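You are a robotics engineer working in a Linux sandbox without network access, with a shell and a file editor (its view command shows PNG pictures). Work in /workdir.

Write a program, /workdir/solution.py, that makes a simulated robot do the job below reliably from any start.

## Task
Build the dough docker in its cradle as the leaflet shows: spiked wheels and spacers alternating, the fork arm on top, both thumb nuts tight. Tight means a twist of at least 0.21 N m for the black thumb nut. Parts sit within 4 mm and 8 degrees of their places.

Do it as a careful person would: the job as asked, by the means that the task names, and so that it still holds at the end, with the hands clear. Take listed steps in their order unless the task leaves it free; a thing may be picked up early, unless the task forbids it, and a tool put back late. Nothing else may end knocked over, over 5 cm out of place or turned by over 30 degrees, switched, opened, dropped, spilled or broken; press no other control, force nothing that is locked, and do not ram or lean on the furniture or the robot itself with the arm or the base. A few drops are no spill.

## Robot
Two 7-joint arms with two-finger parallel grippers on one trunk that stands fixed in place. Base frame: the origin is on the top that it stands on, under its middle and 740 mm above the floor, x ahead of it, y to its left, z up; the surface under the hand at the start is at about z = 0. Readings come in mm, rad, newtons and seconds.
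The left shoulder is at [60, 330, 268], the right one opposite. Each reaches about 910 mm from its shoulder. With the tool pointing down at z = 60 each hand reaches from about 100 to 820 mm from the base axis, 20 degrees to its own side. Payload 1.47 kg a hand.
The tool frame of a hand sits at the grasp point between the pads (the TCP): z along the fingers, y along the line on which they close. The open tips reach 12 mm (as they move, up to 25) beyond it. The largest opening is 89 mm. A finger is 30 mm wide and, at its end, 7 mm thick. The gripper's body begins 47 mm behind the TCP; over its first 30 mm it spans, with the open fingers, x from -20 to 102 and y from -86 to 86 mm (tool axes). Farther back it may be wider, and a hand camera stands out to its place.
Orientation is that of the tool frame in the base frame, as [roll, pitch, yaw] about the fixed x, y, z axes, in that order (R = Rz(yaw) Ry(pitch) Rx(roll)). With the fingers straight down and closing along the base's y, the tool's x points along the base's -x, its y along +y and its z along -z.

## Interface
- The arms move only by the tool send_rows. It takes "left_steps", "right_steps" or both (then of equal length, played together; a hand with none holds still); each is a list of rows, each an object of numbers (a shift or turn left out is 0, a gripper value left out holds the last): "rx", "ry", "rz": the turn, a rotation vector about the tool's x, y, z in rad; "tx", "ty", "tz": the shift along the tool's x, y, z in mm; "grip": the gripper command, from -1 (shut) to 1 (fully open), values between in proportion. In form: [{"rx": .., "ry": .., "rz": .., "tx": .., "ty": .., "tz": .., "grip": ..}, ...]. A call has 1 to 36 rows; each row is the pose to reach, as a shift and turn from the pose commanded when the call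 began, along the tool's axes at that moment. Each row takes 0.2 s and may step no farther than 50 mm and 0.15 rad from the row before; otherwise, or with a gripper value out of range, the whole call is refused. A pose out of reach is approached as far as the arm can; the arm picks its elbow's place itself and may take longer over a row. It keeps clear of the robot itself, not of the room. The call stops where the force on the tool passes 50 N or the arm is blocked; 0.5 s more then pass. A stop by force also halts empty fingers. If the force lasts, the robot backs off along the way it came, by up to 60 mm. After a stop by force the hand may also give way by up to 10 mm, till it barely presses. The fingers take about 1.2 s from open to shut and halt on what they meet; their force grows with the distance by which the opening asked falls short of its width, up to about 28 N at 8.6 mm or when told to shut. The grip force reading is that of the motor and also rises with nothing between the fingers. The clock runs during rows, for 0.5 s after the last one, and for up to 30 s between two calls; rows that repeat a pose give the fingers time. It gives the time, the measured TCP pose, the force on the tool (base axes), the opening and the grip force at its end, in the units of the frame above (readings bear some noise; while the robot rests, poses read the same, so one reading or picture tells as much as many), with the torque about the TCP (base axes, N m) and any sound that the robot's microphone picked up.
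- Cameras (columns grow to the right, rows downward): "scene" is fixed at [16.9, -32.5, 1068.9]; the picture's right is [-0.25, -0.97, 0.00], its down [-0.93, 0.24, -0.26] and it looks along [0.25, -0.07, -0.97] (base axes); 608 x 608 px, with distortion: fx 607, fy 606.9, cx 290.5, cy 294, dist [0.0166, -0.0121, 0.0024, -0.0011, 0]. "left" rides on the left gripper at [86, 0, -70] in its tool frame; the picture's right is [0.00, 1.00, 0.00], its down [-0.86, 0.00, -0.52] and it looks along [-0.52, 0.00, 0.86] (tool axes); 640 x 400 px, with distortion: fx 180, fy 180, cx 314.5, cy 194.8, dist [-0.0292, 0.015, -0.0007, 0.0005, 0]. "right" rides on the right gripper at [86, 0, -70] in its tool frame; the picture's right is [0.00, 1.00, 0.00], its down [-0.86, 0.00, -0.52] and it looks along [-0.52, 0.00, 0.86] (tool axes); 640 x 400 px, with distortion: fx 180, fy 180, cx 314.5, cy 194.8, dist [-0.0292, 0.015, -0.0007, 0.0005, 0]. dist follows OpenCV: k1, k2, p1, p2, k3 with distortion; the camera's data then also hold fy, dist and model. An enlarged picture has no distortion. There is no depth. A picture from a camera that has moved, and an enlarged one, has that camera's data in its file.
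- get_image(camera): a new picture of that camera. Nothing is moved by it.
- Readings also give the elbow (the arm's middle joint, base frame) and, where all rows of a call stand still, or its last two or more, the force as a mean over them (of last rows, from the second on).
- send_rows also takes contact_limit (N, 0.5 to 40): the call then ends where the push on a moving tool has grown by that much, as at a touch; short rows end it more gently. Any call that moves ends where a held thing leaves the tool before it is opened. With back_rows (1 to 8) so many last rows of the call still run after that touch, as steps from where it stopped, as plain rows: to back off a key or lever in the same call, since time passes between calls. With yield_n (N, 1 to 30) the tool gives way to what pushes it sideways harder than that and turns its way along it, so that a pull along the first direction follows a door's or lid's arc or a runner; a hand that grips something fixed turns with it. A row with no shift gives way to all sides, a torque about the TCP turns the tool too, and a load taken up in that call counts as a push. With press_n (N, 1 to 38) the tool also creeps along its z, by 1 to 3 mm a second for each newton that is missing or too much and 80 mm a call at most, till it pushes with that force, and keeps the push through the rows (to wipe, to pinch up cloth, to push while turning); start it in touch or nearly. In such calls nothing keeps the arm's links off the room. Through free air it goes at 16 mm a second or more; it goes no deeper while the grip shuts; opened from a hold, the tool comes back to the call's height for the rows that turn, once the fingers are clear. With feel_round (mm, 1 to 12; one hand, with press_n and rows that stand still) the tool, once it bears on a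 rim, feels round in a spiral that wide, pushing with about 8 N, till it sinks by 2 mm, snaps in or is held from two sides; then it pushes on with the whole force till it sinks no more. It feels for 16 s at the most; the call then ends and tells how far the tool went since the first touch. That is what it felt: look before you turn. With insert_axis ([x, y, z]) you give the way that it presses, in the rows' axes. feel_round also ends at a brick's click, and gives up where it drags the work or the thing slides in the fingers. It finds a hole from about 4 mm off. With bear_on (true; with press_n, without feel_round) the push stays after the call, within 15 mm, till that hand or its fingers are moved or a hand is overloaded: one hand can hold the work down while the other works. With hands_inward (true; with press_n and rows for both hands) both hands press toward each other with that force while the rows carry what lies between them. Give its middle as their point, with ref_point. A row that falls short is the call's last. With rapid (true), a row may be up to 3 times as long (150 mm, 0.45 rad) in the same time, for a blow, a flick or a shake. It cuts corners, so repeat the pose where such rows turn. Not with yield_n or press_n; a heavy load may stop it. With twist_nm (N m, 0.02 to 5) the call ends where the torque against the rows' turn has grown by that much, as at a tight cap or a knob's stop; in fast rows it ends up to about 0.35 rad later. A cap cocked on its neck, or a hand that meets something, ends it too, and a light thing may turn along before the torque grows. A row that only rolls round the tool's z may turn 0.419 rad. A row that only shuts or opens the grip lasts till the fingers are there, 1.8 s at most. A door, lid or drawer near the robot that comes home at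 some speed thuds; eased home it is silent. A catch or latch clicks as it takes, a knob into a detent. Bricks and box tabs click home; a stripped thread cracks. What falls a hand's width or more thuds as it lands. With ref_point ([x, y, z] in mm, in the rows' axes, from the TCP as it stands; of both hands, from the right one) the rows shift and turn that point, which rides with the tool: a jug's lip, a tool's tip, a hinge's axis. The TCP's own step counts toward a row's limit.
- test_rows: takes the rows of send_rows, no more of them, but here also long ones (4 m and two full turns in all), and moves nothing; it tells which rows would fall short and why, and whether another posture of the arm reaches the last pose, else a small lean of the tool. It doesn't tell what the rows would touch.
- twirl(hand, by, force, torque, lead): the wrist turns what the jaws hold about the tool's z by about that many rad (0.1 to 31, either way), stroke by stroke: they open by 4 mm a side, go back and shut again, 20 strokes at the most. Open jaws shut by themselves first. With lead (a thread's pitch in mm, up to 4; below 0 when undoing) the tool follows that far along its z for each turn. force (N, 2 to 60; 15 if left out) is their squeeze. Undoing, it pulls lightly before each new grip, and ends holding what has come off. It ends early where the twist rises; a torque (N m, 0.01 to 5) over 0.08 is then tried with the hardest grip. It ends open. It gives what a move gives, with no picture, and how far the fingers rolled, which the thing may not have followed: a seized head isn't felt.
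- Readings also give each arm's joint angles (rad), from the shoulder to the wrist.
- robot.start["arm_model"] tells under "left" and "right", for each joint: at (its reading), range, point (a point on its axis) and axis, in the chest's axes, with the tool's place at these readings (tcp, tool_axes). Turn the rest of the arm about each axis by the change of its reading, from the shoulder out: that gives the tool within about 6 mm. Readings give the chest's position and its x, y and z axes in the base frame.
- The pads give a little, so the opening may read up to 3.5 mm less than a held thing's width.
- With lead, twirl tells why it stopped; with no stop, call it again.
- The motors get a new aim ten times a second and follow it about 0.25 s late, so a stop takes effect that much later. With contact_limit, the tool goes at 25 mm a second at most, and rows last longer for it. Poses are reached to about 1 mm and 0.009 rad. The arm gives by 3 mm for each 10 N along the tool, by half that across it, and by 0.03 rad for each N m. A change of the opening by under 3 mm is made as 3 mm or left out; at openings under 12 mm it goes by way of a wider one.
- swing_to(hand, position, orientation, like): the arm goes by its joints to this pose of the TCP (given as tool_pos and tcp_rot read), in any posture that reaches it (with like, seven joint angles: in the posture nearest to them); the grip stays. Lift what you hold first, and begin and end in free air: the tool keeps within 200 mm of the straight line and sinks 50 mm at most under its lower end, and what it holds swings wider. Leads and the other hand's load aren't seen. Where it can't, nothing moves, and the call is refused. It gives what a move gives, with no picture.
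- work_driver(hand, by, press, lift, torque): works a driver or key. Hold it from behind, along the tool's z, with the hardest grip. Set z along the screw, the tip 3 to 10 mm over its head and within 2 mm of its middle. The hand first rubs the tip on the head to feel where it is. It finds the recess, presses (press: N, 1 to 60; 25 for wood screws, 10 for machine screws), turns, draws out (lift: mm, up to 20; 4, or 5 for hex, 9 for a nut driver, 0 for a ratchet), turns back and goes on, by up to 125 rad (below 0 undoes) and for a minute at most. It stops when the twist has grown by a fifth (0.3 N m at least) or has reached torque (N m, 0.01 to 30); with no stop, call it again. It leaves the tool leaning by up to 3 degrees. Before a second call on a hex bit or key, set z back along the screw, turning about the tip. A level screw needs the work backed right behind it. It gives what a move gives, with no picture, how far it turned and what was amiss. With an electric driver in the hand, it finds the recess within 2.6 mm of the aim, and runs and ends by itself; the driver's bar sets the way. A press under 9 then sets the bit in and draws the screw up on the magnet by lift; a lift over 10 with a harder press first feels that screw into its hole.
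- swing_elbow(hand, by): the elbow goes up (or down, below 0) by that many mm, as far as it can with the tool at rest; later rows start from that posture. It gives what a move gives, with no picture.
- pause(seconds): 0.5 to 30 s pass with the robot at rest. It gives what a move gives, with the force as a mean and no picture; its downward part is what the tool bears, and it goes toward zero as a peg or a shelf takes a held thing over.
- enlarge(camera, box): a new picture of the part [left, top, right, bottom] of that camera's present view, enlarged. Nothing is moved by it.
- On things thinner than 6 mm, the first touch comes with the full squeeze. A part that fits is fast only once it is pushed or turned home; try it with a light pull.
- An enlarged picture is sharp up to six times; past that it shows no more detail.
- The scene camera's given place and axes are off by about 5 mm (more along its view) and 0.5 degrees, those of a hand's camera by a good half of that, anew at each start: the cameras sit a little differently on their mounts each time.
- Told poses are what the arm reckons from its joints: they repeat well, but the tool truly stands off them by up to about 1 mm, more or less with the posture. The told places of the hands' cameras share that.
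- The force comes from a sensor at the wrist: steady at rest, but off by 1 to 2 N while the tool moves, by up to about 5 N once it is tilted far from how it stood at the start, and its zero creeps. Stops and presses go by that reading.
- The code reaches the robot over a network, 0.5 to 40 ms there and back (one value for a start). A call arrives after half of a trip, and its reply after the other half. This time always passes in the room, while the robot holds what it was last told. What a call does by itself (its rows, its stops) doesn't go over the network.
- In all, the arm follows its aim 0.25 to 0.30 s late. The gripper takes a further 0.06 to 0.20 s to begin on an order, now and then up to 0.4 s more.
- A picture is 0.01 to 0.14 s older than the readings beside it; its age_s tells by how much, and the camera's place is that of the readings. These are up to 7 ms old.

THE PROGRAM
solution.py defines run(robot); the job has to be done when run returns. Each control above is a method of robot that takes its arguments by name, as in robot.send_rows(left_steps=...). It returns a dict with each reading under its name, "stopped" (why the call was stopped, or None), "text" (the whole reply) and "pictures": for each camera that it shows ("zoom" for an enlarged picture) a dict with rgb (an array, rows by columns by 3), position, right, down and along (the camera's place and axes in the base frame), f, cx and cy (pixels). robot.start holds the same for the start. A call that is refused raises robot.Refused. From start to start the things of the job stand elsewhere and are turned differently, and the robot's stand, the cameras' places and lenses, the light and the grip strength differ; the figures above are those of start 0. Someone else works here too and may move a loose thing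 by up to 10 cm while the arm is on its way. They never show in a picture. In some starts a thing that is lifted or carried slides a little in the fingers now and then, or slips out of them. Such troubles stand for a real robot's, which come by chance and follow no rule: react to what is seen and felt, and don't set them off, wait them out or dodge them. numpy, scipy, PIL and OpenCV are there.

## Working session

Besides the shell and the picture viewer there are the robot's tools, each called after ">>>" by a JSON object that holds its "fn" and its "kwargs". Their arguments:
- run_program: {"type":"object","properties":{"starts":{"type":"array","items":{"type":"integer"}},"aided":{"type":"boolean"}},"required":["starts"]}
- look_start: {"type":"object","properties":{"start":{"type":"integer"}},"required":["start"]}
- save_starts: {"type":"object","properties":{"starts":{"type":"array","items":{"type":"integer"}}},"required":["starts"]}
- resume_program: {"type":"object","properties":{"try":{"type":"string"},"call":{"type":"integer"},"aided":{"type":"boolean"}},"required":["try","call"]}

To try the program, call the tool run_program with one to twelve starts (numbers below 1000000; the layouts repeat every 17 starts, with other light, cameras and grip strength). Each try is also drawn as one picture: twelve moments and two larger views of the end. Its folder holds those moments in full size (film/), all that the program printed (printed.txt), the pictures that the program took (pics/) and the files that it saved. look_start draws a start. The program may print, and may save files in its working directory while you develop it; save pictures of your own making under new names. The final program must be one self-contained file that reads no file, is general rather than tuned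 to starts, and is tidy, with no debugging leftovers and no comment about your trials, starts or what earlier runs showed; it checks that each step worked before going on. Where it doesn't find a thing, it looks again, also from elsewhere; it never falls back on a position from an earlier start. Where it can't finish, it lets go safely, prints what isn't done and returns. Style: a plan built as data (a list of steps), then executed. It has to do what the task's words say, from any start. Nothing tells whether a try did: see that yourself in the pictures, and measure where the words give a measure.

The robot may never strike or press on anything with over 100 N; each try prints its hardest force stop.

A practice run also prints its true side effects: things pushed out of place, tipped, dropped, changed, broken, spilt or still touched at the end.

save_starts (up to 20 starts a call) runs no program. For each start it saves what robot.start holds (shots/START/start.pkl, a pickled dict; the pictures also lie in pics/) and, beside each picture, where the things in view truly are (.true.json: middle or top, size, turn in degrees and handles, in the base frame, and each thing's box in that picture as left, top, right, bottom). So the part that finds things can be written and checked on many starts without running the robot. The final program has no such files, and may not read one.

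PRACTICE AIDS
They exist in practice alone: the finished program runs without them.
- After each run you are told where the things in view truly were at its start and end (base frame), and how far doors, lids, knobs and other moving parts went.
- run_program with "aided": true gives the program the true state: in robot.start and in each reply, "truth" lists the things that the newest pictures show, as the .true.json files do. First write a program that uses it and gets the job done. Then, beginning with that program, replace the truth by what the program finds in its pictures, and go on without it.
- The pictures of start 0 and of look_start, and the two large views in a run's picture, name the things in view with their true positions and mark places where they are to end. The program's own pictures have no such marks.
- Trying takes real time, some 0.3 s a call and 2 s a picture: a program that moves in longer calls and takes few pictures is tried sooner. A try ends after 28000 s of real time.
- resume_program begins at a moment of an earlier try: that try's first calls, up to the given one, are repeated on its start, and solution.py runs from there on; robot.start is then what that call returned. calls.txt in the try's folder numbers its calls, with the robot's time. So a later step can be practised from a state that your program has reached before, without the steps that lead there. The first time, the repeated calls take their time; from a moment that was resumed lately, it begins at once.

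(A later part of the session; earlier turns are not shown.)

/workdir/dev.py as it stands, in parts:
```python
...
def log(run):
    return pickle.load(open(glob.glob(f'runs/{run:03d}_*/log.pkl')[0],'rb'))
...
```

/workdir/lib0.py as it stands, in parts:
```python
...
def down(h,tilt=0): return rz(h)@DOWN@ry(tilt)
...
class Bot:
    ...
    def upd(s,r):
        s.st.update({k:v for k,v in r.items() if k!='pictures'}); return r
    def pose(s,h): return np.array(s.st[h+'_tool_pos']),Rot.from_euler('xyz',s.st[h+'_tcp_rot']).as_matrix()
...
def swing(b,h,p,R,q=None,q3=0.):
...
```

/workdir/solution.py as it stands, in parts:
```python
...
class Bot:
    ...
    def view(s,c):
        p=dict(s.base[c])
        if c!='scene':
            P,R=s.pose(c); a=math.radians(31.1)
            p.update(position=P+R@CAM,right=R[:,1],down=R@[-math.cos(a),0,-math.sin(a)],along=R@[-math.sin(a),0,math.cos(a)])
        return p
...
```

View /workdir/v/a.png

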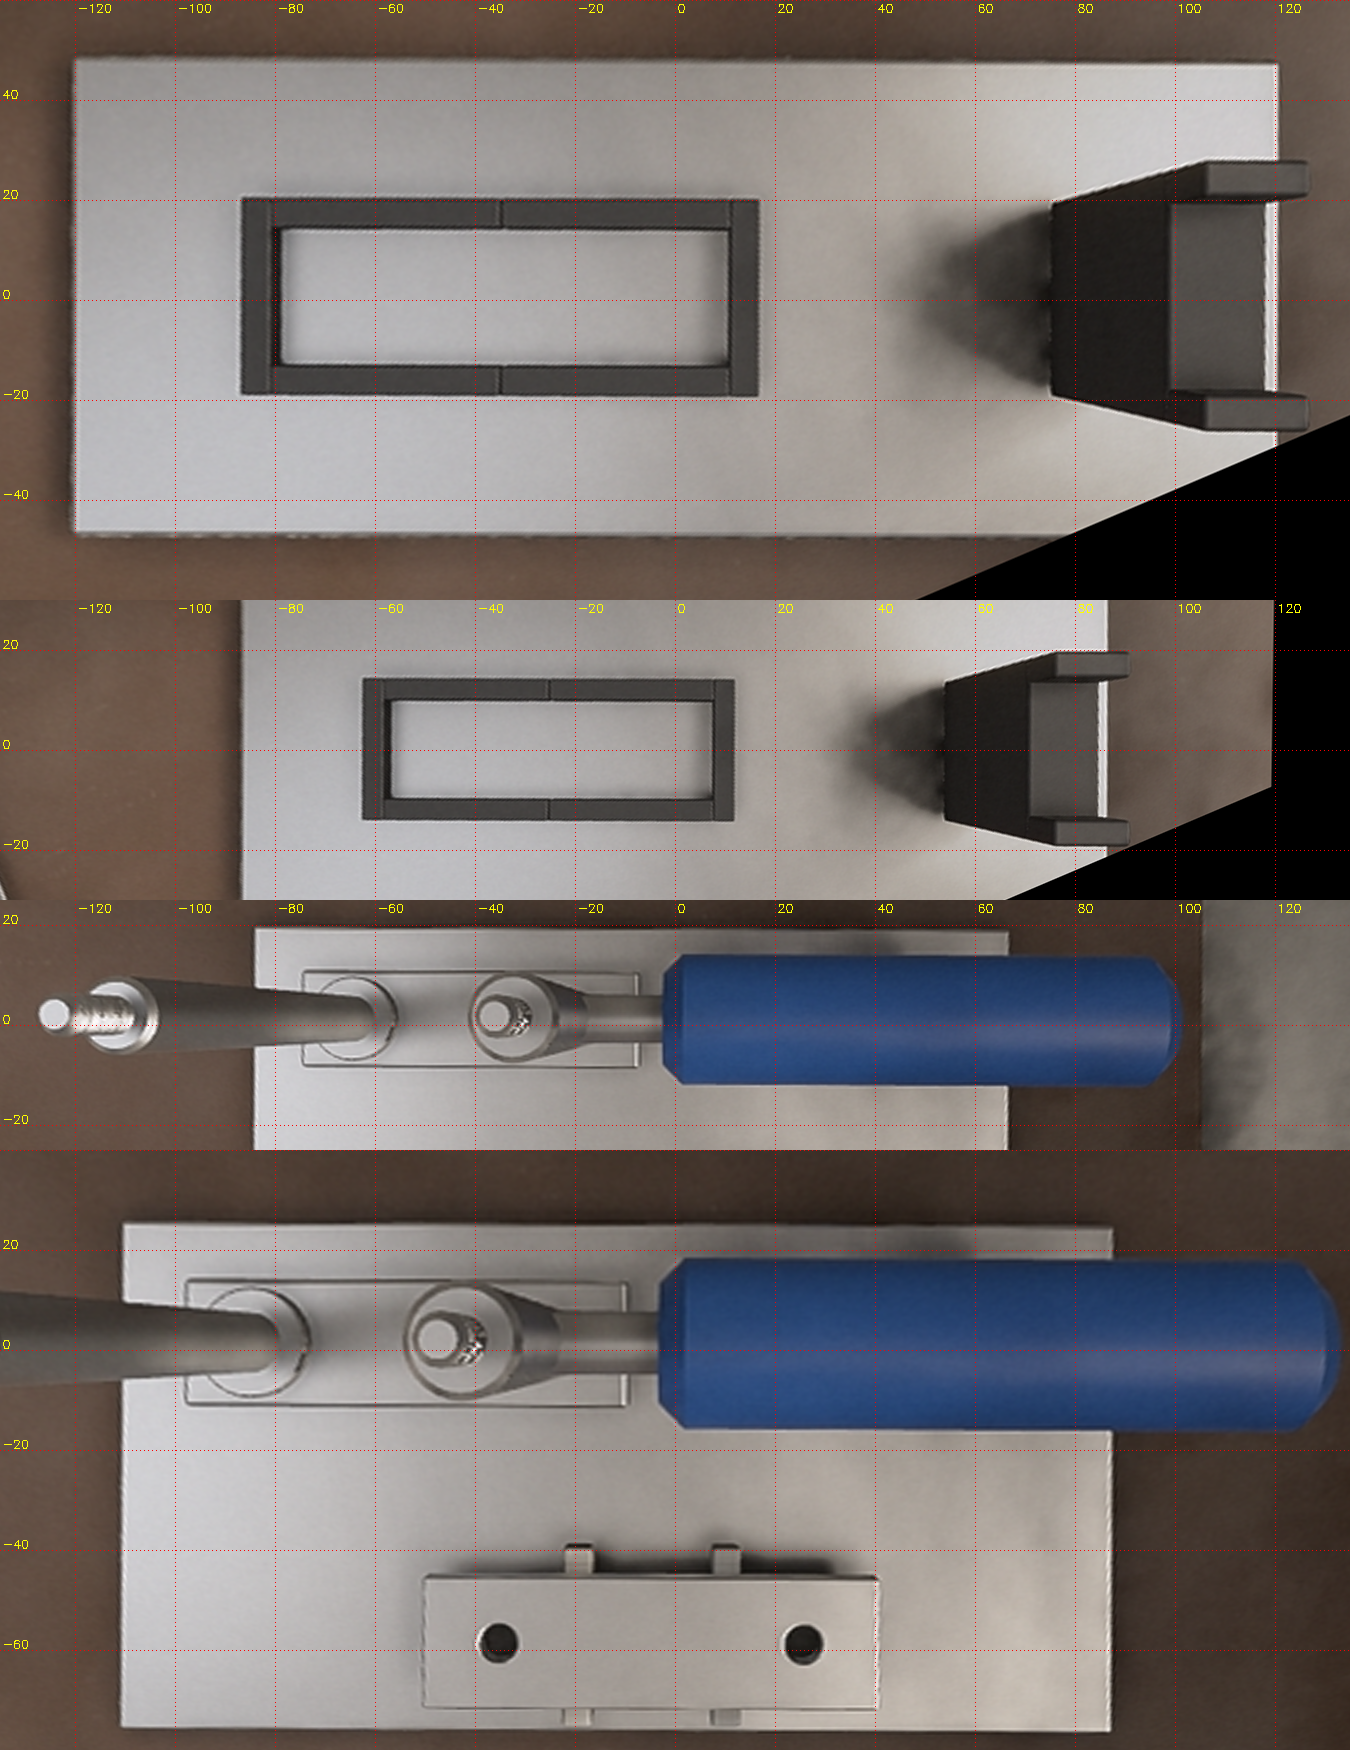

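```bash
cd /workdir; cat > e2.py <<'E'
def run(robot):
    b=Bot(robot); h='right'
    swing(b,'left',[300,330,380],down(-1.2)); 
    P=np.array([400,-150,200.]); R=down(-1.2)
    swing(b,h,P,R)
    def show(tag):
        p,Rr=b.pose(h); print(tag,np.round(p-P,1),np.round(1000*Rot.from_matrix(Rr@R.T).as_rotvec()),b.st[h+'_wrist_force'])
    def rows(rs,**k): b.upd(robot.send_rows(right_steps=rs,**k))
    for i in range(3): b.upd(robot.pause(seconds=0.5)); show('pause')
    for i in range(3): rows([{'tz':0}]); show('null')
    for i in range(6): rows([{'tx':0.2}]); show('tx.2')
    for i in range(6): rows([{'tx':-0.2}]); show('tx-.2')
    for i in range(6): rows(b.rows(h,P,R)); show('corr')
    for i in range(4): rows(b.rows(h,P,None,hold=2)); show('corr hold')
    for i in range(4): rows([{'tz':2},{'tz':4}]); show('down')
    for i in range(3): rows([{'tz':2},{'tz':4}],contact_limit=5); show('down cl')
    rows([{'tz':-28}]); show('up')
    for i in range(2):
        rows([{'tx':43},{'tx':86}]); show('fw'); rows([{'tx':-43},{'tx':-86}]); show('back')
E
cat lib0.py e2.py > solution.py
```

```text
(no output)
```

>>> {"fn": "run_program", "kwargs": {"starts": [2], "aided": true}}

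```text
start 2: the program ran to its end; ended at 40 s after 42 calls; force stops 0; side effects: none; picture: runs/008_start2/film.png
truly, at the start (base frame, mm): docker cradle middle [338.0, -102.0, 56.0], turned -113.0 degrees; docker frame middle [470.0, -365.0, 95.0], turned -90.0 degrees; spiked wheel middle [455.0, 120.0, 31.0], turned -90.0 degrees; spacer middle [488.0, -24.0, 19.0], turned 39.0 degrees; spiked wheel middle [455.0, 208.0, 31.0], turned -90.0 degrees; spacer middle [347.0, -434.0, 19.0], turned 180.0 degrees; spiked wheel middle [455.0, 296.0, 31.0], turned -90.0 degrees; spacer middle [325.0, -323.0, 19.0], turned -31.0 degrees; spiked wheel middle [365.0, 120.0, 31.0], turned -90.0 degrees; spacer middle [222.0, -339.0, 19.0], turned 160.0 degrees; spiked wheel middle [365.0, 208.0, 31.0], turned -90.0 degrees; spacer middle [247.0, -456.0, 19.0], turned -166.0 degrees; spiked wheel middle [365.0, 296.0, 31.0], turned -90.0 degrees; spacer middle [276.0, -290.0, 19.0], turned 78.0 degrees; spiked wheel middle [275.0, 120.0, 31.0], turned -90.0 degrees; fork arm middle [411.0, -360.0, 29.0], turned -90.0 degrees
truly, at the end (base frame, mm): docker cradle middle [338.0, -102.0, 56.0], turned -113.0 degrees; docker frame middle [470.0, -365.0, 95.0], turned -90.0 degrees; spiked wheel middle [455.0, 120.0, 31.0], turned -90.0 degrees; spacer middle [488.0, -24.0, 19.0], turned 39.0 degrees; spiked wheel middle [455.0, 208.0, 31.0], turned -90.0 degrees; spacer middle [347.0, -434.0, 19.0], turned 180.0 degrees; spiked wheel middle [455.0, 296.0, 31.0], turned -90.0 degrees; spacer middle [325.0, -323.0, 19.0], turned -31.0 degrees; spiked wheel middle [365.0, 120.0, 31.0], turned -90.0 degrees; spacer middle [222.0, -339.0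, 19.0], turned 160.0 degrees; spiked wheel middle [365.0, 208.0, 31.0], turned -90.0 degrees; spacer middle [247.0, -456.0, 19.0], turned -166.0 degrees; spiked wheel middle [365.0, 296.0, 31.0], turned -90.0 degrees; spacer middle [276.0, -290.0, 19.0], turned 78.0 degrees; spiked wheel middle [275.0, 120.0, 31.0], turned -90.0 degrees; fork arm middle [411.0, -360.0, 29.0], turned -90.0 degrees
left swing [300 330 380] err [ 0.   0.1 -0.5] [-0.002 -0.    -0.005] q [ 0.   -0.78  0.    2.24  0.    1.68  1.94] dq [ 0. -0. -0.  0. -0. -0. -0.] dt 1.8 None
right swing [ 400. -150.  200.] err [0.5 0.2 0. ] [ 0.003  0.001 -0.001] q [ 0.49 -0.25  0.    2.39 -0.    1.01 -1.46] dq [-0.04  0.    0.04 -0.    0.02 -0.   -0.01] dt 1.8 None
pause [ 0.3  0.4 -0.1] [2. 0. 2.] [0.1, -0.3, 0.1]
pause [ 0.3  0.4 -0.1] [2. 0. 2.] [0.1, -0.4, 0.1]
pause [ 0.3  0.4 -0.1] [2. 0. 2.] [0.2, -0.3, 0.1]
null [ 0.3  0.4 -0.1] [2. 0. 2.] [0.2, -0.4, 0.1]
null [ 0.3  0.4 -0.1] [2. 0. 2.] [0.0, -0.4, 0.2]
null [ 0.3  0.4 -0.1] [2. 0. 2.] [0.1, -0.5, 0.2]
tx.2 [ 0.3  0.4 -0.1] [2. 0. 2.] [0.0, -0.4, 0.2]
tx.2 [ 0.3  0.4 -0.1] [2. 0. 2.] [0.1, -0.4, 0.1]
tx.2 [ 0.3  0.4 -0.1] [2. 0. 2.] [0.1, -0.4, 0.2]
tx.2 [ 0.3  0.4 -0.1] [2. 0. 2.] [0.1, -0.5, 0.1]
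tx.2 [ 0.3  0.4 -0.1] [2. 0. 2.] [0.1, -0.4, 0.2]
tx.2 [-0.9  1.6 -0.3] [2. 0. 2.] [0.2, -0.6, 0.2]
tx-.2 [-0.9  1.5 -0.3] [2. 0. 2.] [0.2, -0.6, 0.3]
tx-.2 [ 0.   0.  -0.4] [2. 0. 2.] [0.1, -0.1, 0.2]
tx-.2 [ 0.   0.1 -0.4] [2. 0. 2.] [0.1, -0.1, 0.2]
tx-.2 [ 0.   0.1 -0.4] [2. 0. 2.] [0.1, -0.2, 0.2]
tx-.2 [ 0.   0.1 -0.4] [2. 0. 2.] [0.1, -0.1, 0.1]
tx-.2 [ 0.   0.1 -0.4] [2. 0. 2.] [0.1, -0.1, 0.0]
corr [0.1 0.2 0.7] [2. 0. 2.] [0.4, -0.2, 0.1]
corr [ 0.1 -0.6 -0.4] [ 2.  0. -6.] [0.3, -0.2, -0.1]
corr [-0.2  0.3 -0.5] [-7.  3.  2.] [0.2, -0.3, 0.1]
corr [0.3 0.4 0.8] [ 1. -7.  2.] [0.1, -0.3, 0.1]
corr [-0.1 -1.  -0.4] [ 2.  1. -6.] [0.1, -0.1, 0.1]
corr [-0.5  0.2  0.1] [1. 2. 2.] [-0.1, 0.0, -0.1]
corr hold [-0.2  0.2  0.6] [2. 1. 2.] [0.3, -0.2, 0.0]
corr hold [ 1.   0.  -0.5] [2. 1. 2.] [0.2, -0.5, -0.1]
corr hold [-0.3  0.   0.4] [2. 1. 2.] [0.3, -0.4, 0.1]
corr hold [-0.2  0.2 -0.7] [2. 1. 2.] [0.1, -0.5, 0.1]
down [-0.4  0.1 -4.3] [2. 1. 2.] [0.5, -0.1, 0.3]
down [-0.3  0.1 -8.1] [1. 2. 2.] [0.2, -0.4, 0.0]
down [ -0.1   0.  -12.8] [2. 1. 2.] [0.2, -0.3, 0.3]
down [ -0.3   0.3 -16.3] [1. 2. 2.] [0.0, -0.2, 0.1]
down cl [ -0.2   0.3 -20.5] [2. 1. 2.] [-0.1, -0.4, 0.0]
down cl [ -0.3   0.3 -24.1] [2. 1. 2.] [0.3, -0.5, 0.2]
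down cl [ -0.4   0.2 -28.2] [1. 2. 2.] [-0.2, -0.3, 0.2]
up [-0.2 -0.1  0.2] [ 2. -1.  1.] [0.3, -0.3, -0.2]
fw [-31.4  80.   -0.3] [2. 1. 2.] [0.5, -0.6, 0.1]
back [ 0.4  1.  -0.3] [2. 1. 2.] [0.1, -0.4, 0.2]
fw [-30.5  79.5  -0.2] [2. 1. 1.] [0.1, -0.4, 0.3]
back [ 0.4  0.4 -0.2] [2. 1. 3.] [0.0, -0.5, 0.3]
```

```bash
cd /workdir; cat > e2.py <<'E'
def run(robot):
    b=Bot(robot); h='right'
    P=np.array([400,-150,200.]); R=down(-1.2)
    swing(b,h,P,R)
    C=[P.copy(),R.copy()]; rec=[]
    def go(tag,*poses):
        rs=[]
        for p,r in poses:
            rs.append(dict(zip(('tx','ty','tz','rx','ry','rz'),map(float,np.r_[C[1].T@(p-C[0]),Rot.from_matrix(C[1].T@r).as_rotvec()]))))
        b.upd(robot.send_rows(right_steps=rs)); C[:]=poses[-1]
        p,Rr=b.pose(h); rec.append((tag,C[0]-P,p-P,Rot.from_matrix(C[1]@R.T).as_rotvec(),Rot.from_matrix(Rr@R.T).as_rotvec()))
    g=np.random.default_rng(0)
    rv=lambda w: Rot.from_rotvec(w).as_matrix()
    for ax in range(3):
        for i in range(1,13): go('axis%d'%ax,(P+np.eye(3)[ax]*0.25*i,R))
        go('home',(P,R))
    for ax in (0,2):
        for i in range(1,11): go('rot%d'%ax,(P,rv(np.eye(3)[ax]*0.002*i)@R))
        go('home',(P,R))
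    for d in (3,10):
        for i in range(10):
            T=P+g.uniform(-1,1,3); Rt=rv(g.uniform(-.008,.008,3))@R
            go('diag%d'%d,(T+d,rv(np.ones(3)*0.01*d/1.5)@Rt),(T+d,rv(np.ones(3)*0.01*d/1.5)@Rt),(T,Rt))
    pickle.dump(rec,open('log.pkl','wb'))
E
cat lib0.py e2.py > solution.py
```

```text
(no output)
```

>>> {"fn": "run_program", "kwargs": {"starts": [2], "aided": true}}

```text
start 2: the program ran to its end; ended at 68 s after 82 calls; force stops 0; side effects: none; picture: runs/009_start2/film.png
truly, at the start (base frame, mm): docker cradle middle [338.0, -102.0, 56.0], turned -113.0 degrees; docker frame middle [470.0, -365.0, 95.0], turned -90.0 degrees; spiked wheel middle [455.0, 120.0, 31.0], turned -90.0 degrees; spacer middle [488.0, -24.0, 19.0], turned 39.0 degrees; spiked wheel middle [455.0, 208.0, 31.0], turned -90.0 degrees; spacer middle [347.0, -434.0, 19.0], turned 180.0 degrees; spiked wheel middle [455.0, 296.0, 31.0], turned -90.0 degrees; spacer middle [325.0, -323.0, 19.0], turned -31.0 degrees; spiked wheel middle [365.0, 120.0, 31.0], turned -90.0 degrees; spacer middle [222.0, -339.0, 19.0], turned 160.0 degrees; spiked wheel middle [365.0, 208.0, 31.0], turned -90.0 degrees; spacer middle [247.0, -456.0, 19.0], turned -166.0 degrees; spiked wheel middle [365.0, 296.0, 31.0], turned -90.0 degrees; spacer middle [276.0, -290.0, 19.0], turned 78.0 degrees; spiked wheel middle [275.0, 120.0, 31.0], turned -90.0 degrees; fork arm middle [411.0, -360.0, 29.0], turned -90.0 degrees
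truly, at the end (base frame, mm): docker cradle middle [338.0, -102.0, 56.0], turned -113.0 degrees; docker frame middle [470.0, -365.0, 95.0], turned -90.0 degrees; spiked wheel middle [455.0, 120.0, 31.0], turned -90.0 degrees; spacer middle [488.0, -24.0, 19.0], turned 39.0 degrees; spiked wheel middle [455.0, 208.0, 31.0], turned -90.0 degrees; spacer middle [347.0, -434.0, 19.0], turned 180.0 degrees; spiked wheel middle [455.0, 296.0, 31.0], turned -90.0 degrees; spacer middle [325.0, -323.0, 19.0], turned -31.0 degrees; spiked wheel middle [365.0, 120.0, 31.0], turned -90.0 degrees; spacer middle [222.0, -339.0, 19.0], turned 160.0 degrees; spiked wheel middle [365.0, 208.0, 31.0], turned -90.0 degrees; spacer middle [247.0, -456.0, 19.0], turned -166.0 degrees; spiked wheel middle [365.0, 296.0, 31.0], turned -90.0 degrees; spacer middle [276.0, -290.0, 19.0], turned 78.0 degrees; spiked wheel middle [275.0, 120.0, 31.0], turned -90.0 degrees; fork arm middle [411.0, -360.0, 29.0], turned -90.0 degrees
right swing [ 400. -150.  200.] err [ 0.4 -0.3  0.1] [-0.002  0.004  0.001] q [ 0.49 -0.25  0.    2.39 -0.    1.01 -1.46] dq [-0.04  0.    0.04 -0.01  0.01  0.01 -0.01] dt 1.9 None
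```

```bash
cd /workdir; python3 - <<'E'
from dev import *
np.set_printoptions(precision=1,suppress=True,floatmode='fixed',sign=' ')
for t,c,m,cw,mw in log(9):
    if t.startswith('axis'): print(t,'%.2f'%c.sum(),m)
    elif t.startswith('rot'): print(t,'%.0f'%(1000*cw.sum()),1000*mw,m)
    else: print(t,c,'err',m-c,1000*cw,'err',1000*(mw-cw))
E
```

```text
axis0 0.25 [ 0.5  0.1  0.4]
axis0 0.50 [ 0.5  0.1  0.4]
axis0 0.75 [ 0.5  0.1  0.4]
axis0 1.00 [ 0.5  0.1  0.4]
axis0 1.25 [ 1.5  0.1  0.1]
axis0 1.50 [ 1.5  0.2  0.1]
axis0 1.75 [ 1.5  0.2  0.1]
axis0 2.00 [ 1.5  0.2  0.1]
axis0 2.25 [ 1.5  0.2  0.1]
axis0 2.50 [ 2.5 -0.4  0.1]
axis0 2.75 [ 2.4 -0.3  0.1]
axis0 3.00 [ 2.4 -0.3  0.1]
home [ 0.0  0.0  0.0] err [ 0.0  0.2 -0.3] [ 0.0  0.0  0.0] err [-0.9  2.4  4.4]
axis1 0.25 [ 0.1  0.1 -0.2]
axis1 0.50 [ 0.1  0.0 -0.2]
axis1 0.75 [ 0.1  0.0 -0.2]
axis1 1.00 [ 0.1  0.1 -0.2]
axis1 1.25 [ 0.3  1.1 -0.1]
axis1 1.50 [ 0.3  1.0 -0.1]
axis1 1.75 [ 0.3  1.0 -0.1]
axis1 2.00 [ 0.3  1.0 -0.2]
axis1 2.25 [ 0.3  1.9  0.0]
axis1 2.50 [ 0.4  1.8  0.0]
axis1 2.75 [ 0.4  1.8  0.0]
axis1 3.00 [ 0.4  1.8  0.0]
home [ 0.0  0.0  0.0] err [ 0.0 -0.4 -0.3] [ 0.0  0.0  0.0] err [-0.9  2.4  4.4]
axis2 0.25 [-0.1 -0.3 -0.2]
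axis2 0.50 [-0.1 -0.3 -0.3]
axis2 0.75 [ 0.0 -0.5  0.8]
axis2 1.00 [ 0.1 -0.5  0.8]
axis2 1.25 [ 0.0 -0.5  0.8]
axis2 1.50 [ 0.0 -0.5  0.8]
axis2 1.75 [ 0.0 -0.5  0.8]
axis2 2.00 [-0.1 -0.4  1.8]
axis2 2.25 [-0.1 -0.4  1.7]
axis2 2.50 [-0.1 -0.4  1.7]
axis2 2.75 [-0.1 -0.4  1.7]
axis2 3.00 [-0.1 -0.2  2.6]
home [ 0.0  0.0  0.0] err [ 0.1 -0.1 -0.4] [ 0.0  0.0  0.0] err [-1.7  4.3  4.4]
rot0 2 [-0.9  2.4  4.4] [ 0.0 -0.1 -0.2]
rot0 4 [ 6.3  3.1  4.4] [ 0.2 -0.1 -0.2]
rot0 6 [ 6.3  3.1  4.4] [ 0.0 -0.2 -0.3]
rot0 8 [ 6.3  3.1  4.4] [ 0.0 -0.2 -0.3]
rot0 10 [ 6.3  3.1  4.4] [ 0.0 -0.2 -0.3]
rot0 12 [15.1 -0.1  4.4] [ 0.1 -0.3 -0.2]
rot0 14 [15.1 -0.1  4.4] [ 0.0 -0.3 -0.3]
rot0 16 [15.1 -0.1  4.4] [ 0.0 -0.3 -0.3]
rot0 18 [15.1 -0.1  4.4] [ 0.0 -0.3 -0.3]
rot0 20 [15.1 -0.1  4.4] [ 0.0 -0.3 -0.3]
home [ 0.0  0.0  0.0] err [-0.1 -0.4 -0.4] [ 0.0  0.0  0.0] err [ 2.8  3.9  2.4]
rot2 2 [ 2.8  3.9  2.4] [ 0.1 -0.3 -0.4]
rot2 4 [ 2.8  3.9  2.4] [ 0.1 -0.4 -0.3]
rot2 6 [ 2.8  3.9  2.4] [ 0.1 -0.4 -0.3]
rot2 8 [ 2.8  3.9  2.4] [ 0.1 -0.4 -0.3]
rot2 10 [  2.2   2.6  13.4] [ 0.1 -0.3 -0.4]
rot2 12 [  2.2   2.6  11.4] [ 0.1 -0.3 -0.4]
rot2 14 [  2.2   2.6  11.4] [ 0.1 -0.4 -0.4]
rot2 16 [  2.2   2.6  11.4] [ 0.1 -0.4 -0.4]
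rot2 18 [  2.2   2.6  11.4] [ 0.1 -0.4 -0.4]
rot2 20 [  2.2   2.6  20.4] [ 0.1 -0.3 -0.4]
home [ 0.0  0.0  0.0] err [ 0.1 -0.3 -0.5] [ 0.0  0.0  0.0] err [ 2.2  2.6  2.4]
diag3 [ 0.3 -0.5 -0.9] err [ 0.0 -0.1 -0.6] [-7.7  5.0  6.6] err [ 5.3  1.1  1.8]
diag3 [ 0.2  0.5  0.1] err [ 0.5 -0.8 -0.6] [ 7.0  5.1 -8.0] err [ 2.6  3.5 -1.6]
diag3 [ 0.7 -0.9  0.5] err [ 0.3 -0.5 -1.2] [-5.2  5.8  0.7] err [ 3.2 -0.6  0.7]
diag3 [-0.4 -0.2 -0.9] err [ 0.1 -0.7 -1.0] [-6.0  2.7  2.4] err [ 4.7  0.6 -0.9]
diag3 [ 0.2 -0.2  1.0] err [ 0.5 -0.7 -1.1] [ 7.7  3.0  2.4] err [ 3.3  1.8  1.0]
diag3 [ 0.4 -0.2 -0.7] err [ 0.3 -0.6 -0.8] [ 3.5  0.4 -3.0] err [ 3.1  1.7 -1.6]
diag3 [-0.0  0.8  0.9] err [ 0.0  0.0 -0.4] [-2.3  1.1 -2.9] err [ 0.3  4.1 -1.7]
diag3 [ 0.2 -0.3 -0.2] err [ 0.1 -0.7 -1.1] [ 6.2 -4.4  2.0] err [ 0.9  5.4  0.4]
diag3 [-0.8  0.7  0.6] err [ 0.2 -0.4 -0.5] [-4.2  6.0 -7.1] err [ 3.9  3.1  1.5]
diag3 [-0.3 -0.7 -0.1] err [ 0.6 -0.7 -0.9] [ 4.7 -4.3 -7.2] err [ 3.1  3.5  0.6]
diag10 [-0.2 -0.6 -0.8] err [ 1.0 -0.6 -0.7] [ 1.3 -3.2  2.8] err [ 3.5 -0.9 -0.4]
diag10 [-0.6  0.9 -0.3] err [ 0.4 -0.3 -0.3] [-6.3  2.1  6.8] err [ 4.3 -2.4 -0.4]
diag10 [-0.1  0.9 -0.0] err [ 0.7 -0.5 -0.1] [-1.2  1.9  7.9] err [ 5.6  0.5 -0.5]
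diag10 [ 0.9 -0.1  0.5] err [ 0.6 -0.3 -0.5] [-0.0  0.5  4.6] err [ 3.2  2.5  1.8]
diag10 [-0.2  0.5  0.4] err [ 0.7 -0.4  0.2] [ 6.9 -6.2  3.7] err [ 0.9 -0.0  0.7]
diag10 [ 0.9  0.9 -1.0] err [ 0.3 -0.3 -0.7] [ 5.8  7.7  7.3] err [ 2.0 -2.9 -0.9]
diag10 [-0.7  0.9  0.8] err [ 0.4 -0.4 -0.2] [ 5.2 -0.3 -4.3] err [ 0.8 -1.2 -0.3]
diag10 [ 0.6  0.8 -0.5] err [ 0.9 -0.4  0.1] [ 0.6 -0.9  6.9] err [ 5.5 -3.8  0.5]
diag10 [-0.9  0.5  0.2] err [ 0.3 -0.6 -0.6] [-7.5  3.5 -7.7] err [ 6.3 -0.2  1.2]
diag10 [ 0.5  0.0  0.9] err [ 0.2 -1.0 -0.8] [-6.9  5.5 -6.9] err [ 6.8  0.5  0.3]
```

```bash
mkdir -p /workdir/src; cd /workdir
cat > src/a_base.py <<'E'
"""Builds the dough docker in its cradle: frame, wheels and spacers, fork arm, thumb nuts.

Lengths are in mm, angles in rad, poses are 4 x 4 matrices in the base frame.
"""
import itertools
import math
from dataclasses import dataclass, field

import cv2
import numpy as np
from scipy import ndimage
from scipy.optimize import least_squares
from scipy.signal import fftconvolve
from scipy.spatial.transform import Rotation

# ---------------------------------------------------------------- geometry

UP = np.array([0.0, 0.0, 1.0])


class Trouble(Exception):
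    """A step did not work out."""


def wrap(angle, period=2 * math.pi):
    return (angle + period / 2) % period - period / 2


def unit(vector):
    return vector / np.linalg.norm(vector, axis=-1, keepdims=True)


def pose(position=(0, 0, 0), turn=(0, 0, 0)):
    """A pose from a position and a rotation vector."""
    result = np.eye(4)
    result[:3, :3] = cv2.Rodrigues(np.array(turn, float))[0]
    result[:3, 3] = position
    return result


def upright(position, yaw=0.0):
    return pose(position, (0, 0, yaw))


def shifted(frame, shift):
    result = frame.copy()
    result[:3, 3] += shift
    return result


def turn_of(frame):
    return Rotation.from_matrix(frame[:3, :3]).as_rotvec()


def yaw_of(frame):
    return math.atan2(frame[1, 0], frame[0, 0])


def tilt_of(frame):
    return math.acos(np.clip(frame[2, 2], -1, 1))


def apply(frame, points):
    return np.asarray(points, float) @ frame[:3, :3].T + frame[:3, 3]


def inverse(frame):
    return np.linalg.inv(frame)


def tool_pose(position, heading, lean=0.0):
    """Fingers down, the camera looking toward `heading`; a lean above 0 raises the camera."""
    return upright(position, heading) @ np.diag([-1.0, 1.0, -1.0, 1.0]) @ pose(turn=(0, lean, 0))


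def heading_of(tool):
    return math.atan2(-tool[0, 1], tool[1, 1])


def grid(*axes):
    """All points of the lattice spanned by the given coordinates."""
    return np.stack(np.meshgrid(*axes, indexing="ij"), -1).reshape(-1, len(axes)).astype(float)


def compass(angles):
    angles = np.asarray(angles, float)
    return np.stack([np.cos(angles), np.sin(angles), np.zeros_like(angles)], -1)


E
cat > src/b_view.py <<'E'
# ---------------------------------------------------------------- pictures

def camera_frame(picture):
    """The told pose of a picture's camera: x to the right, y down, z along its view."""
    result = np.eye(4)
    axes = np.column_stack([picture["right"], picture["down"], picture["along"]])
    result[:3, :3] = Rotation.from_matrix(axes).as_matrix()
    result[:3, 3] = picture["position"]
    return result


class View:
    """A picture with its camera; `mend` is the camera's true pose in its told frame."""

    def __init__(self, picture, mend=np.eye(4), tool=None, opening=None):
        self.rgb = np.asarray(picture["rgb"], np.float32)
        self.told = camera_frame(picture)
        self.frame = self.told @ mend
        self.focal = np.array([picture["f"], picture.get("fy", picture["f"])])
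        self.middle = np.array([picture["cx"], picture["cy"]])
        self.distortion = picture.get("dist")
        self.size = np.array(self.rgb.shape[1::-1])
        self.tool, self.opening = tool, opening

    @property
    def eye(self):
        return self.frame[:3, 3]

    def project(self, points):
        local = (np.asarray(points, float) - self.eye) @ self.frame[:3, :3]
        flat = local[..., :2] / np.maximum(local[..., 2:], 1e-3)
        if self.distortion is not None:
            square = np.minimum((flat ** 2).sum(-1, keepdims=True), 5.0)
            flat = flat * (1 + self.distortion[0] * square + self.distortion[1] * square ** 2)
        return self.middle + self.focal * flat

    def grain(self, point):
        """The size of a pixel at a point."""
        return float((point - self.eye) @ self.frame[:3, 2]) / self.focal[0]


E
cat > src/e_arm.py <<'E'
# ---------------------------------------------------------------- the arms

FULL_OPENING = 88.8
CAMERA_OFFSET = np.array([86.0, 0.0, -70.0])


def tip_reach(opening):
    """How far the finger tips stand beyond the TCP; they swing on links 55 mm long."""
    return math.sqrt(55.0 ** 2 - (opening / 2 - 8.9) ** 2) - 30.0


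class Kinematics:
    """One arm's chain of joints, from the robot's own arm model."""

    def __init__(self, model, chest):
        self.rest = np.array(model["at"])
        self.limits = np.array(model["range"])
        self.points = np.array(model["point"]) + chest
        self.axes = unit(np.array(model["axis"]))
        self.tool = pose(np.array(model["tcp"]) + chest, turn_of(np.array(model["tool_axes"]).T))
        self.shoulder = self.points[0]

    def forward(self, joints):
        """The tool's pose, and a point on each joint's axis with that axis."""
        chain, points, axes = np.eye(4), [], []
        for point, axis, angle in zip(self.points, self.axes, joints - self.rest):
            points.append(apply(chain, point))
            axes.append(chain[:3, :3] @ axis)
            link = pose(turn=axis * angle)
            link[:3, 3] = point - link[:3, :3] @ point
            chain = chain @ link
        return chain @ self.tool, np.array(points), np.array(axes)

    def solve(self, target, swivel=0.0, near=None):
        """Joint angles for a tool pose with the elbow up and the third joint at `swivel`, or None."""
        if near is None:
            reach = target[:3, 3] - 200 * target[:3, 2] - self.shoulder
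            bearing = math.atan2(reach[1], reach[0]) - swivel * np.sign(self.axes[0, 2])
            joints = np.array([bearing * np.sign(self.axes[0, 2]), 0.0, swivel, 2.0, 0.0, 1.2, 0.0])
            tool, _, axes = self.forward(joints)
            joints[6] = yaw_of(inverse(tool) @ target) * np.sign(axes[6] @ tool[:3, 2])
        else:
            joints = np.array(near, float)
        free = [0, 1, 3, 4, 5, 6]
        for _ in range(25):
            tool, points, axes = self.forward(joints)
            spin = cv2.Rodrigues(target[:3, :3] @ tool[:3, :3].T)[0].ravel()
            error = np.r_[(target[:3, 3] - tool[:3, 3]) / 300, spin]
            if np.abs(error).max() < 5e-4:
                if near is None:
                    joints[6] = wrap(joints[6])
                return joints
            jacobian = np.vstack([np.cross(axes, tool[:3, 3] - points).T / 300, axes.T])[:, free]
            step = np.linalg.solve(jacobian.T @ jacobian + 1e-4 * np.eye(6), jacobian.T @ error)
            joints[free] += step * min(1.0, 0.5 / np.abs(step).max())
        return None

    def slack(self, joints):
        """The least distance of a joint from its limits."""
        return float(np.minimum(joints - self.limits[:, 0], self.limits[:, 1] - joints).min())


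class Arm:
    """One arm with its gripper and its camera."""

    def __init__(self, robot, readings, name):
        self.robot, self.readings, self.name = robot, readings, name
        self.kinematics = Kinematics(robot.start["arm_model"][name], np.array(robot.start["chest position"]))
        self.lens = robot.start["pictures"][name]
        self.mount = inverse(self.tool) @ camera_frame(self.lens)
        self.mend = np.eye(4)
        self.aim = self.tool

    def read(self, what):
        return np.array(self.readings[f"{self.name}_{what}"], float)

    @property
    def tool(self):
        return pose(self.read("tool_pos"), Rotation.from_euler("xyz", self.read("tcp_rot")).as_rotvec())

    @property
    def joints(self):
        return self.read("joint angles")

    @property
    def opening(self):
        return float(self.read("grip_width"))

    def note(self, reply, aim=None):
        """Takes in a reply's readings and keeps track of the commanded pose."""
        self.readings.update(reply)
        self.aim = self.tool
        if aim is not None and not reply["stopped"]:
            gap = inverse(aim) @ self.aim
            if np.linalg.norm(gap[:3, 3]) < 4 and np.linalg.norm(turn_of(gap)) < 0.03:
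                self.aim = aim
        return reply

    def send(self, rows, aim=None, **options):
        return self.note(self.robot.send_rows(**{f"{self.name}_steps": rows}, **options), aim)

    def line(self, target, pace=30.0, **options):
        """Moves straight to a pose, by up to `pace` mm a row."""
        change = inverse(self.aim) @ target
        twist = np.r_[change[:3, 3], turn_of(change)]
        count = max(np.linalg.norm(twist[:3]) / pace, np.linalg.norm(twist[3:]) / 0.1)
        count = int(np.clip(math.ceil(count), 1, 36))
        names = ("tx", "ty", "tz", "rx", "ry", "rz")
        rows = [dict(zip(names, map(float, twist * (row + 1) / count))) for row in range(count)]
        return self.send(rows, target, **options)

    def swing(self, target, joints):
        orientation = Rotation.from_matrix(target[:3, :3]).as_euler("xyz")
        reply = self.robot.swing_to(hand=self.name, position=target[:3, 3].tolist(),
                                    orientation=orientation.tolist(), like=joints.tolist())
        return self.note(reply, target)

    def open_to(self, opening):
        return self.send([{"grip": float(np.clip(2 * opening / FULL_OPENING - 1, -1, 1))}], self.aim)

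    def look(self, points):
        """An enlarged picture that holds the given points."""
        wide = View(self.lens)
        wide.frame = self.tool @ self.mount @ self.mend
        pixels = wide.project(points)
        low = np.clip(np.floor(pixels.min(0)), 0, wide.size - 16)
        high = np.clip(np.ceil(pixels.max(0)), low + 16, wide.size)
        reply = self.robot.enlarge(camera=self.name, box=[int(edge) for edge in (*low, *high)])
        picture = reply["pictures"]["zoom"]
        return View(picture, self.mend, camera_frame(picture) @ inverse(self.mount), self.opening)


E
cat > spy.py <<'E'

# ======== development recorder
import pickle as _pickle, time as _time, traceback as _tb, os as _os
np.set_printoptions(precision=2, suppress=True, linewidth=200)
_LOG = []
_OUT = []
def say(*a):
    _OUT.append(' '.join(str(x) for x in a))
class Spy:
    def __init__(s, robot):
        s._r = robot; s.start = robot.start; s.Refused = robot.Refused; s.n = 0; s.state = dict(robot.start)
    def __getattr__(s, name):
        def call(**kw):
            try: r = getattr(s._r, name)(**kw)
            except s.Refused as e:
                say('REFUSED', name, e); raise
            s.n += 1
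            s.state.update(r)
            rec = {k: v for k, v in r.items() if k != 'pictures'}
            rec['pictures'] = {c: {k: v for k, v in p.items() if k != 'rgb'} for c, p in r.get('pictures', {}).items()}
            for c, p in r.get('pictures', {}).items(): rec['pictures'][c]['png'] = cv2.imencode('.png', p['rgb'])[1]
            _LOG.append(dict(n=s.n, call=name, args=kw, reply=rec, state={k: v for k, v in s.state.items() if k not in ('pictures', 'text', 'truth', 'arm_model')}))
            h = kw.get('hand') or ('left' if 'left_steps' in kw else 'right')
            if 't' in r:
                opts = {k: v for k, v in kw.items() if not k.endswith('steps') and k not in ('hand', 'like', 'position', 'orientation')}
                extra = [l for l in r['text'].split('\n') if not l.startswith(('t:', 'left_', 'right_', 'chest', 'left joints allow', 'right joints allow'))]
                say('#%d %.0fs %s %s' % (s.n, r['t'], name[:5], h[0]), opts or '', r[h + '_tool_pos'], 'F', r[h + '_wrist_force'], 'M', r[h + '_moment'], 'w', r[h + '_grip_width'], r[h + '_grasp_force'], *extra)
            else: say('#%d %s' % (s.n, name), kw.get('camera', ''), r['text'][:200] if name == 'test_rows' else '')
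            return r
        return call
_real_run = run
_print = print
def print(*a):
    say('>>', *a); _print(*a)
def run(robot):
    spy = Spy(robot)
    try: _real_run(spy)
    except Exception:
        say(_tb.format_exc()); _print(_tb.format_exc()[-700:])
    finally:
        start = dict(robot.start)
        _pickle.dump(dict(start=start, calls=_LOG), open('log.pkl', 'wb'))
        open('trace.txt', 'w').write('\n'.join(_OUT) + '\n')
E
cat > build.py <<'E'
import sys,glob,re
src=''.join(open(f).read() for f in sorted(glob.glob('src/*.py')))
open('core.py','w').write(src+'\ndef say(*a):\n    if VERBOSE: print(*a)\nVERBOSE=True\n')
args=sys.argv[1:]
if args==['final']:
    src=''.join(l for l in src.splitlines(True) if not re.match(r'\s*say\(',l))
else:
    src+=''.join('\n'+open(a).read() for a in args)+open('spy.py').read()
open('solution.py','w').write(src.rstrip()+'\n')
E
cat > e3.py <<'E'
def run(robot):
    rd=dict(robot.start); L,R=Arm(robot,rd,'left'),Arm(robot,rd,'right')
    def go(a,p,h):
        T=tool_pose(p,h); a.swing(T,a.kinematics.solve(T))
    def tile(a,x,y,h):
        go(a,(x,y,330),h); a.look(grid([x-270,x+270],[y-200,y+200],[14]))
    tile(L,330,150,-math.pi/2)
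    go(L,(230,480,380),-math.pi/2)
    tile(R,340,-150,-math.pi/2)
    tile(R,340,-480,math.pi/2)
    go(R,(230,-490,380),math.pi/2)
    robot.get_image(camera='scene')
    go(L,(260,200,200),math.pi); L.look(grid([100,340],[-80,420],[14]))
E
python3 build.py e3.py
```

```text
(no output)
```

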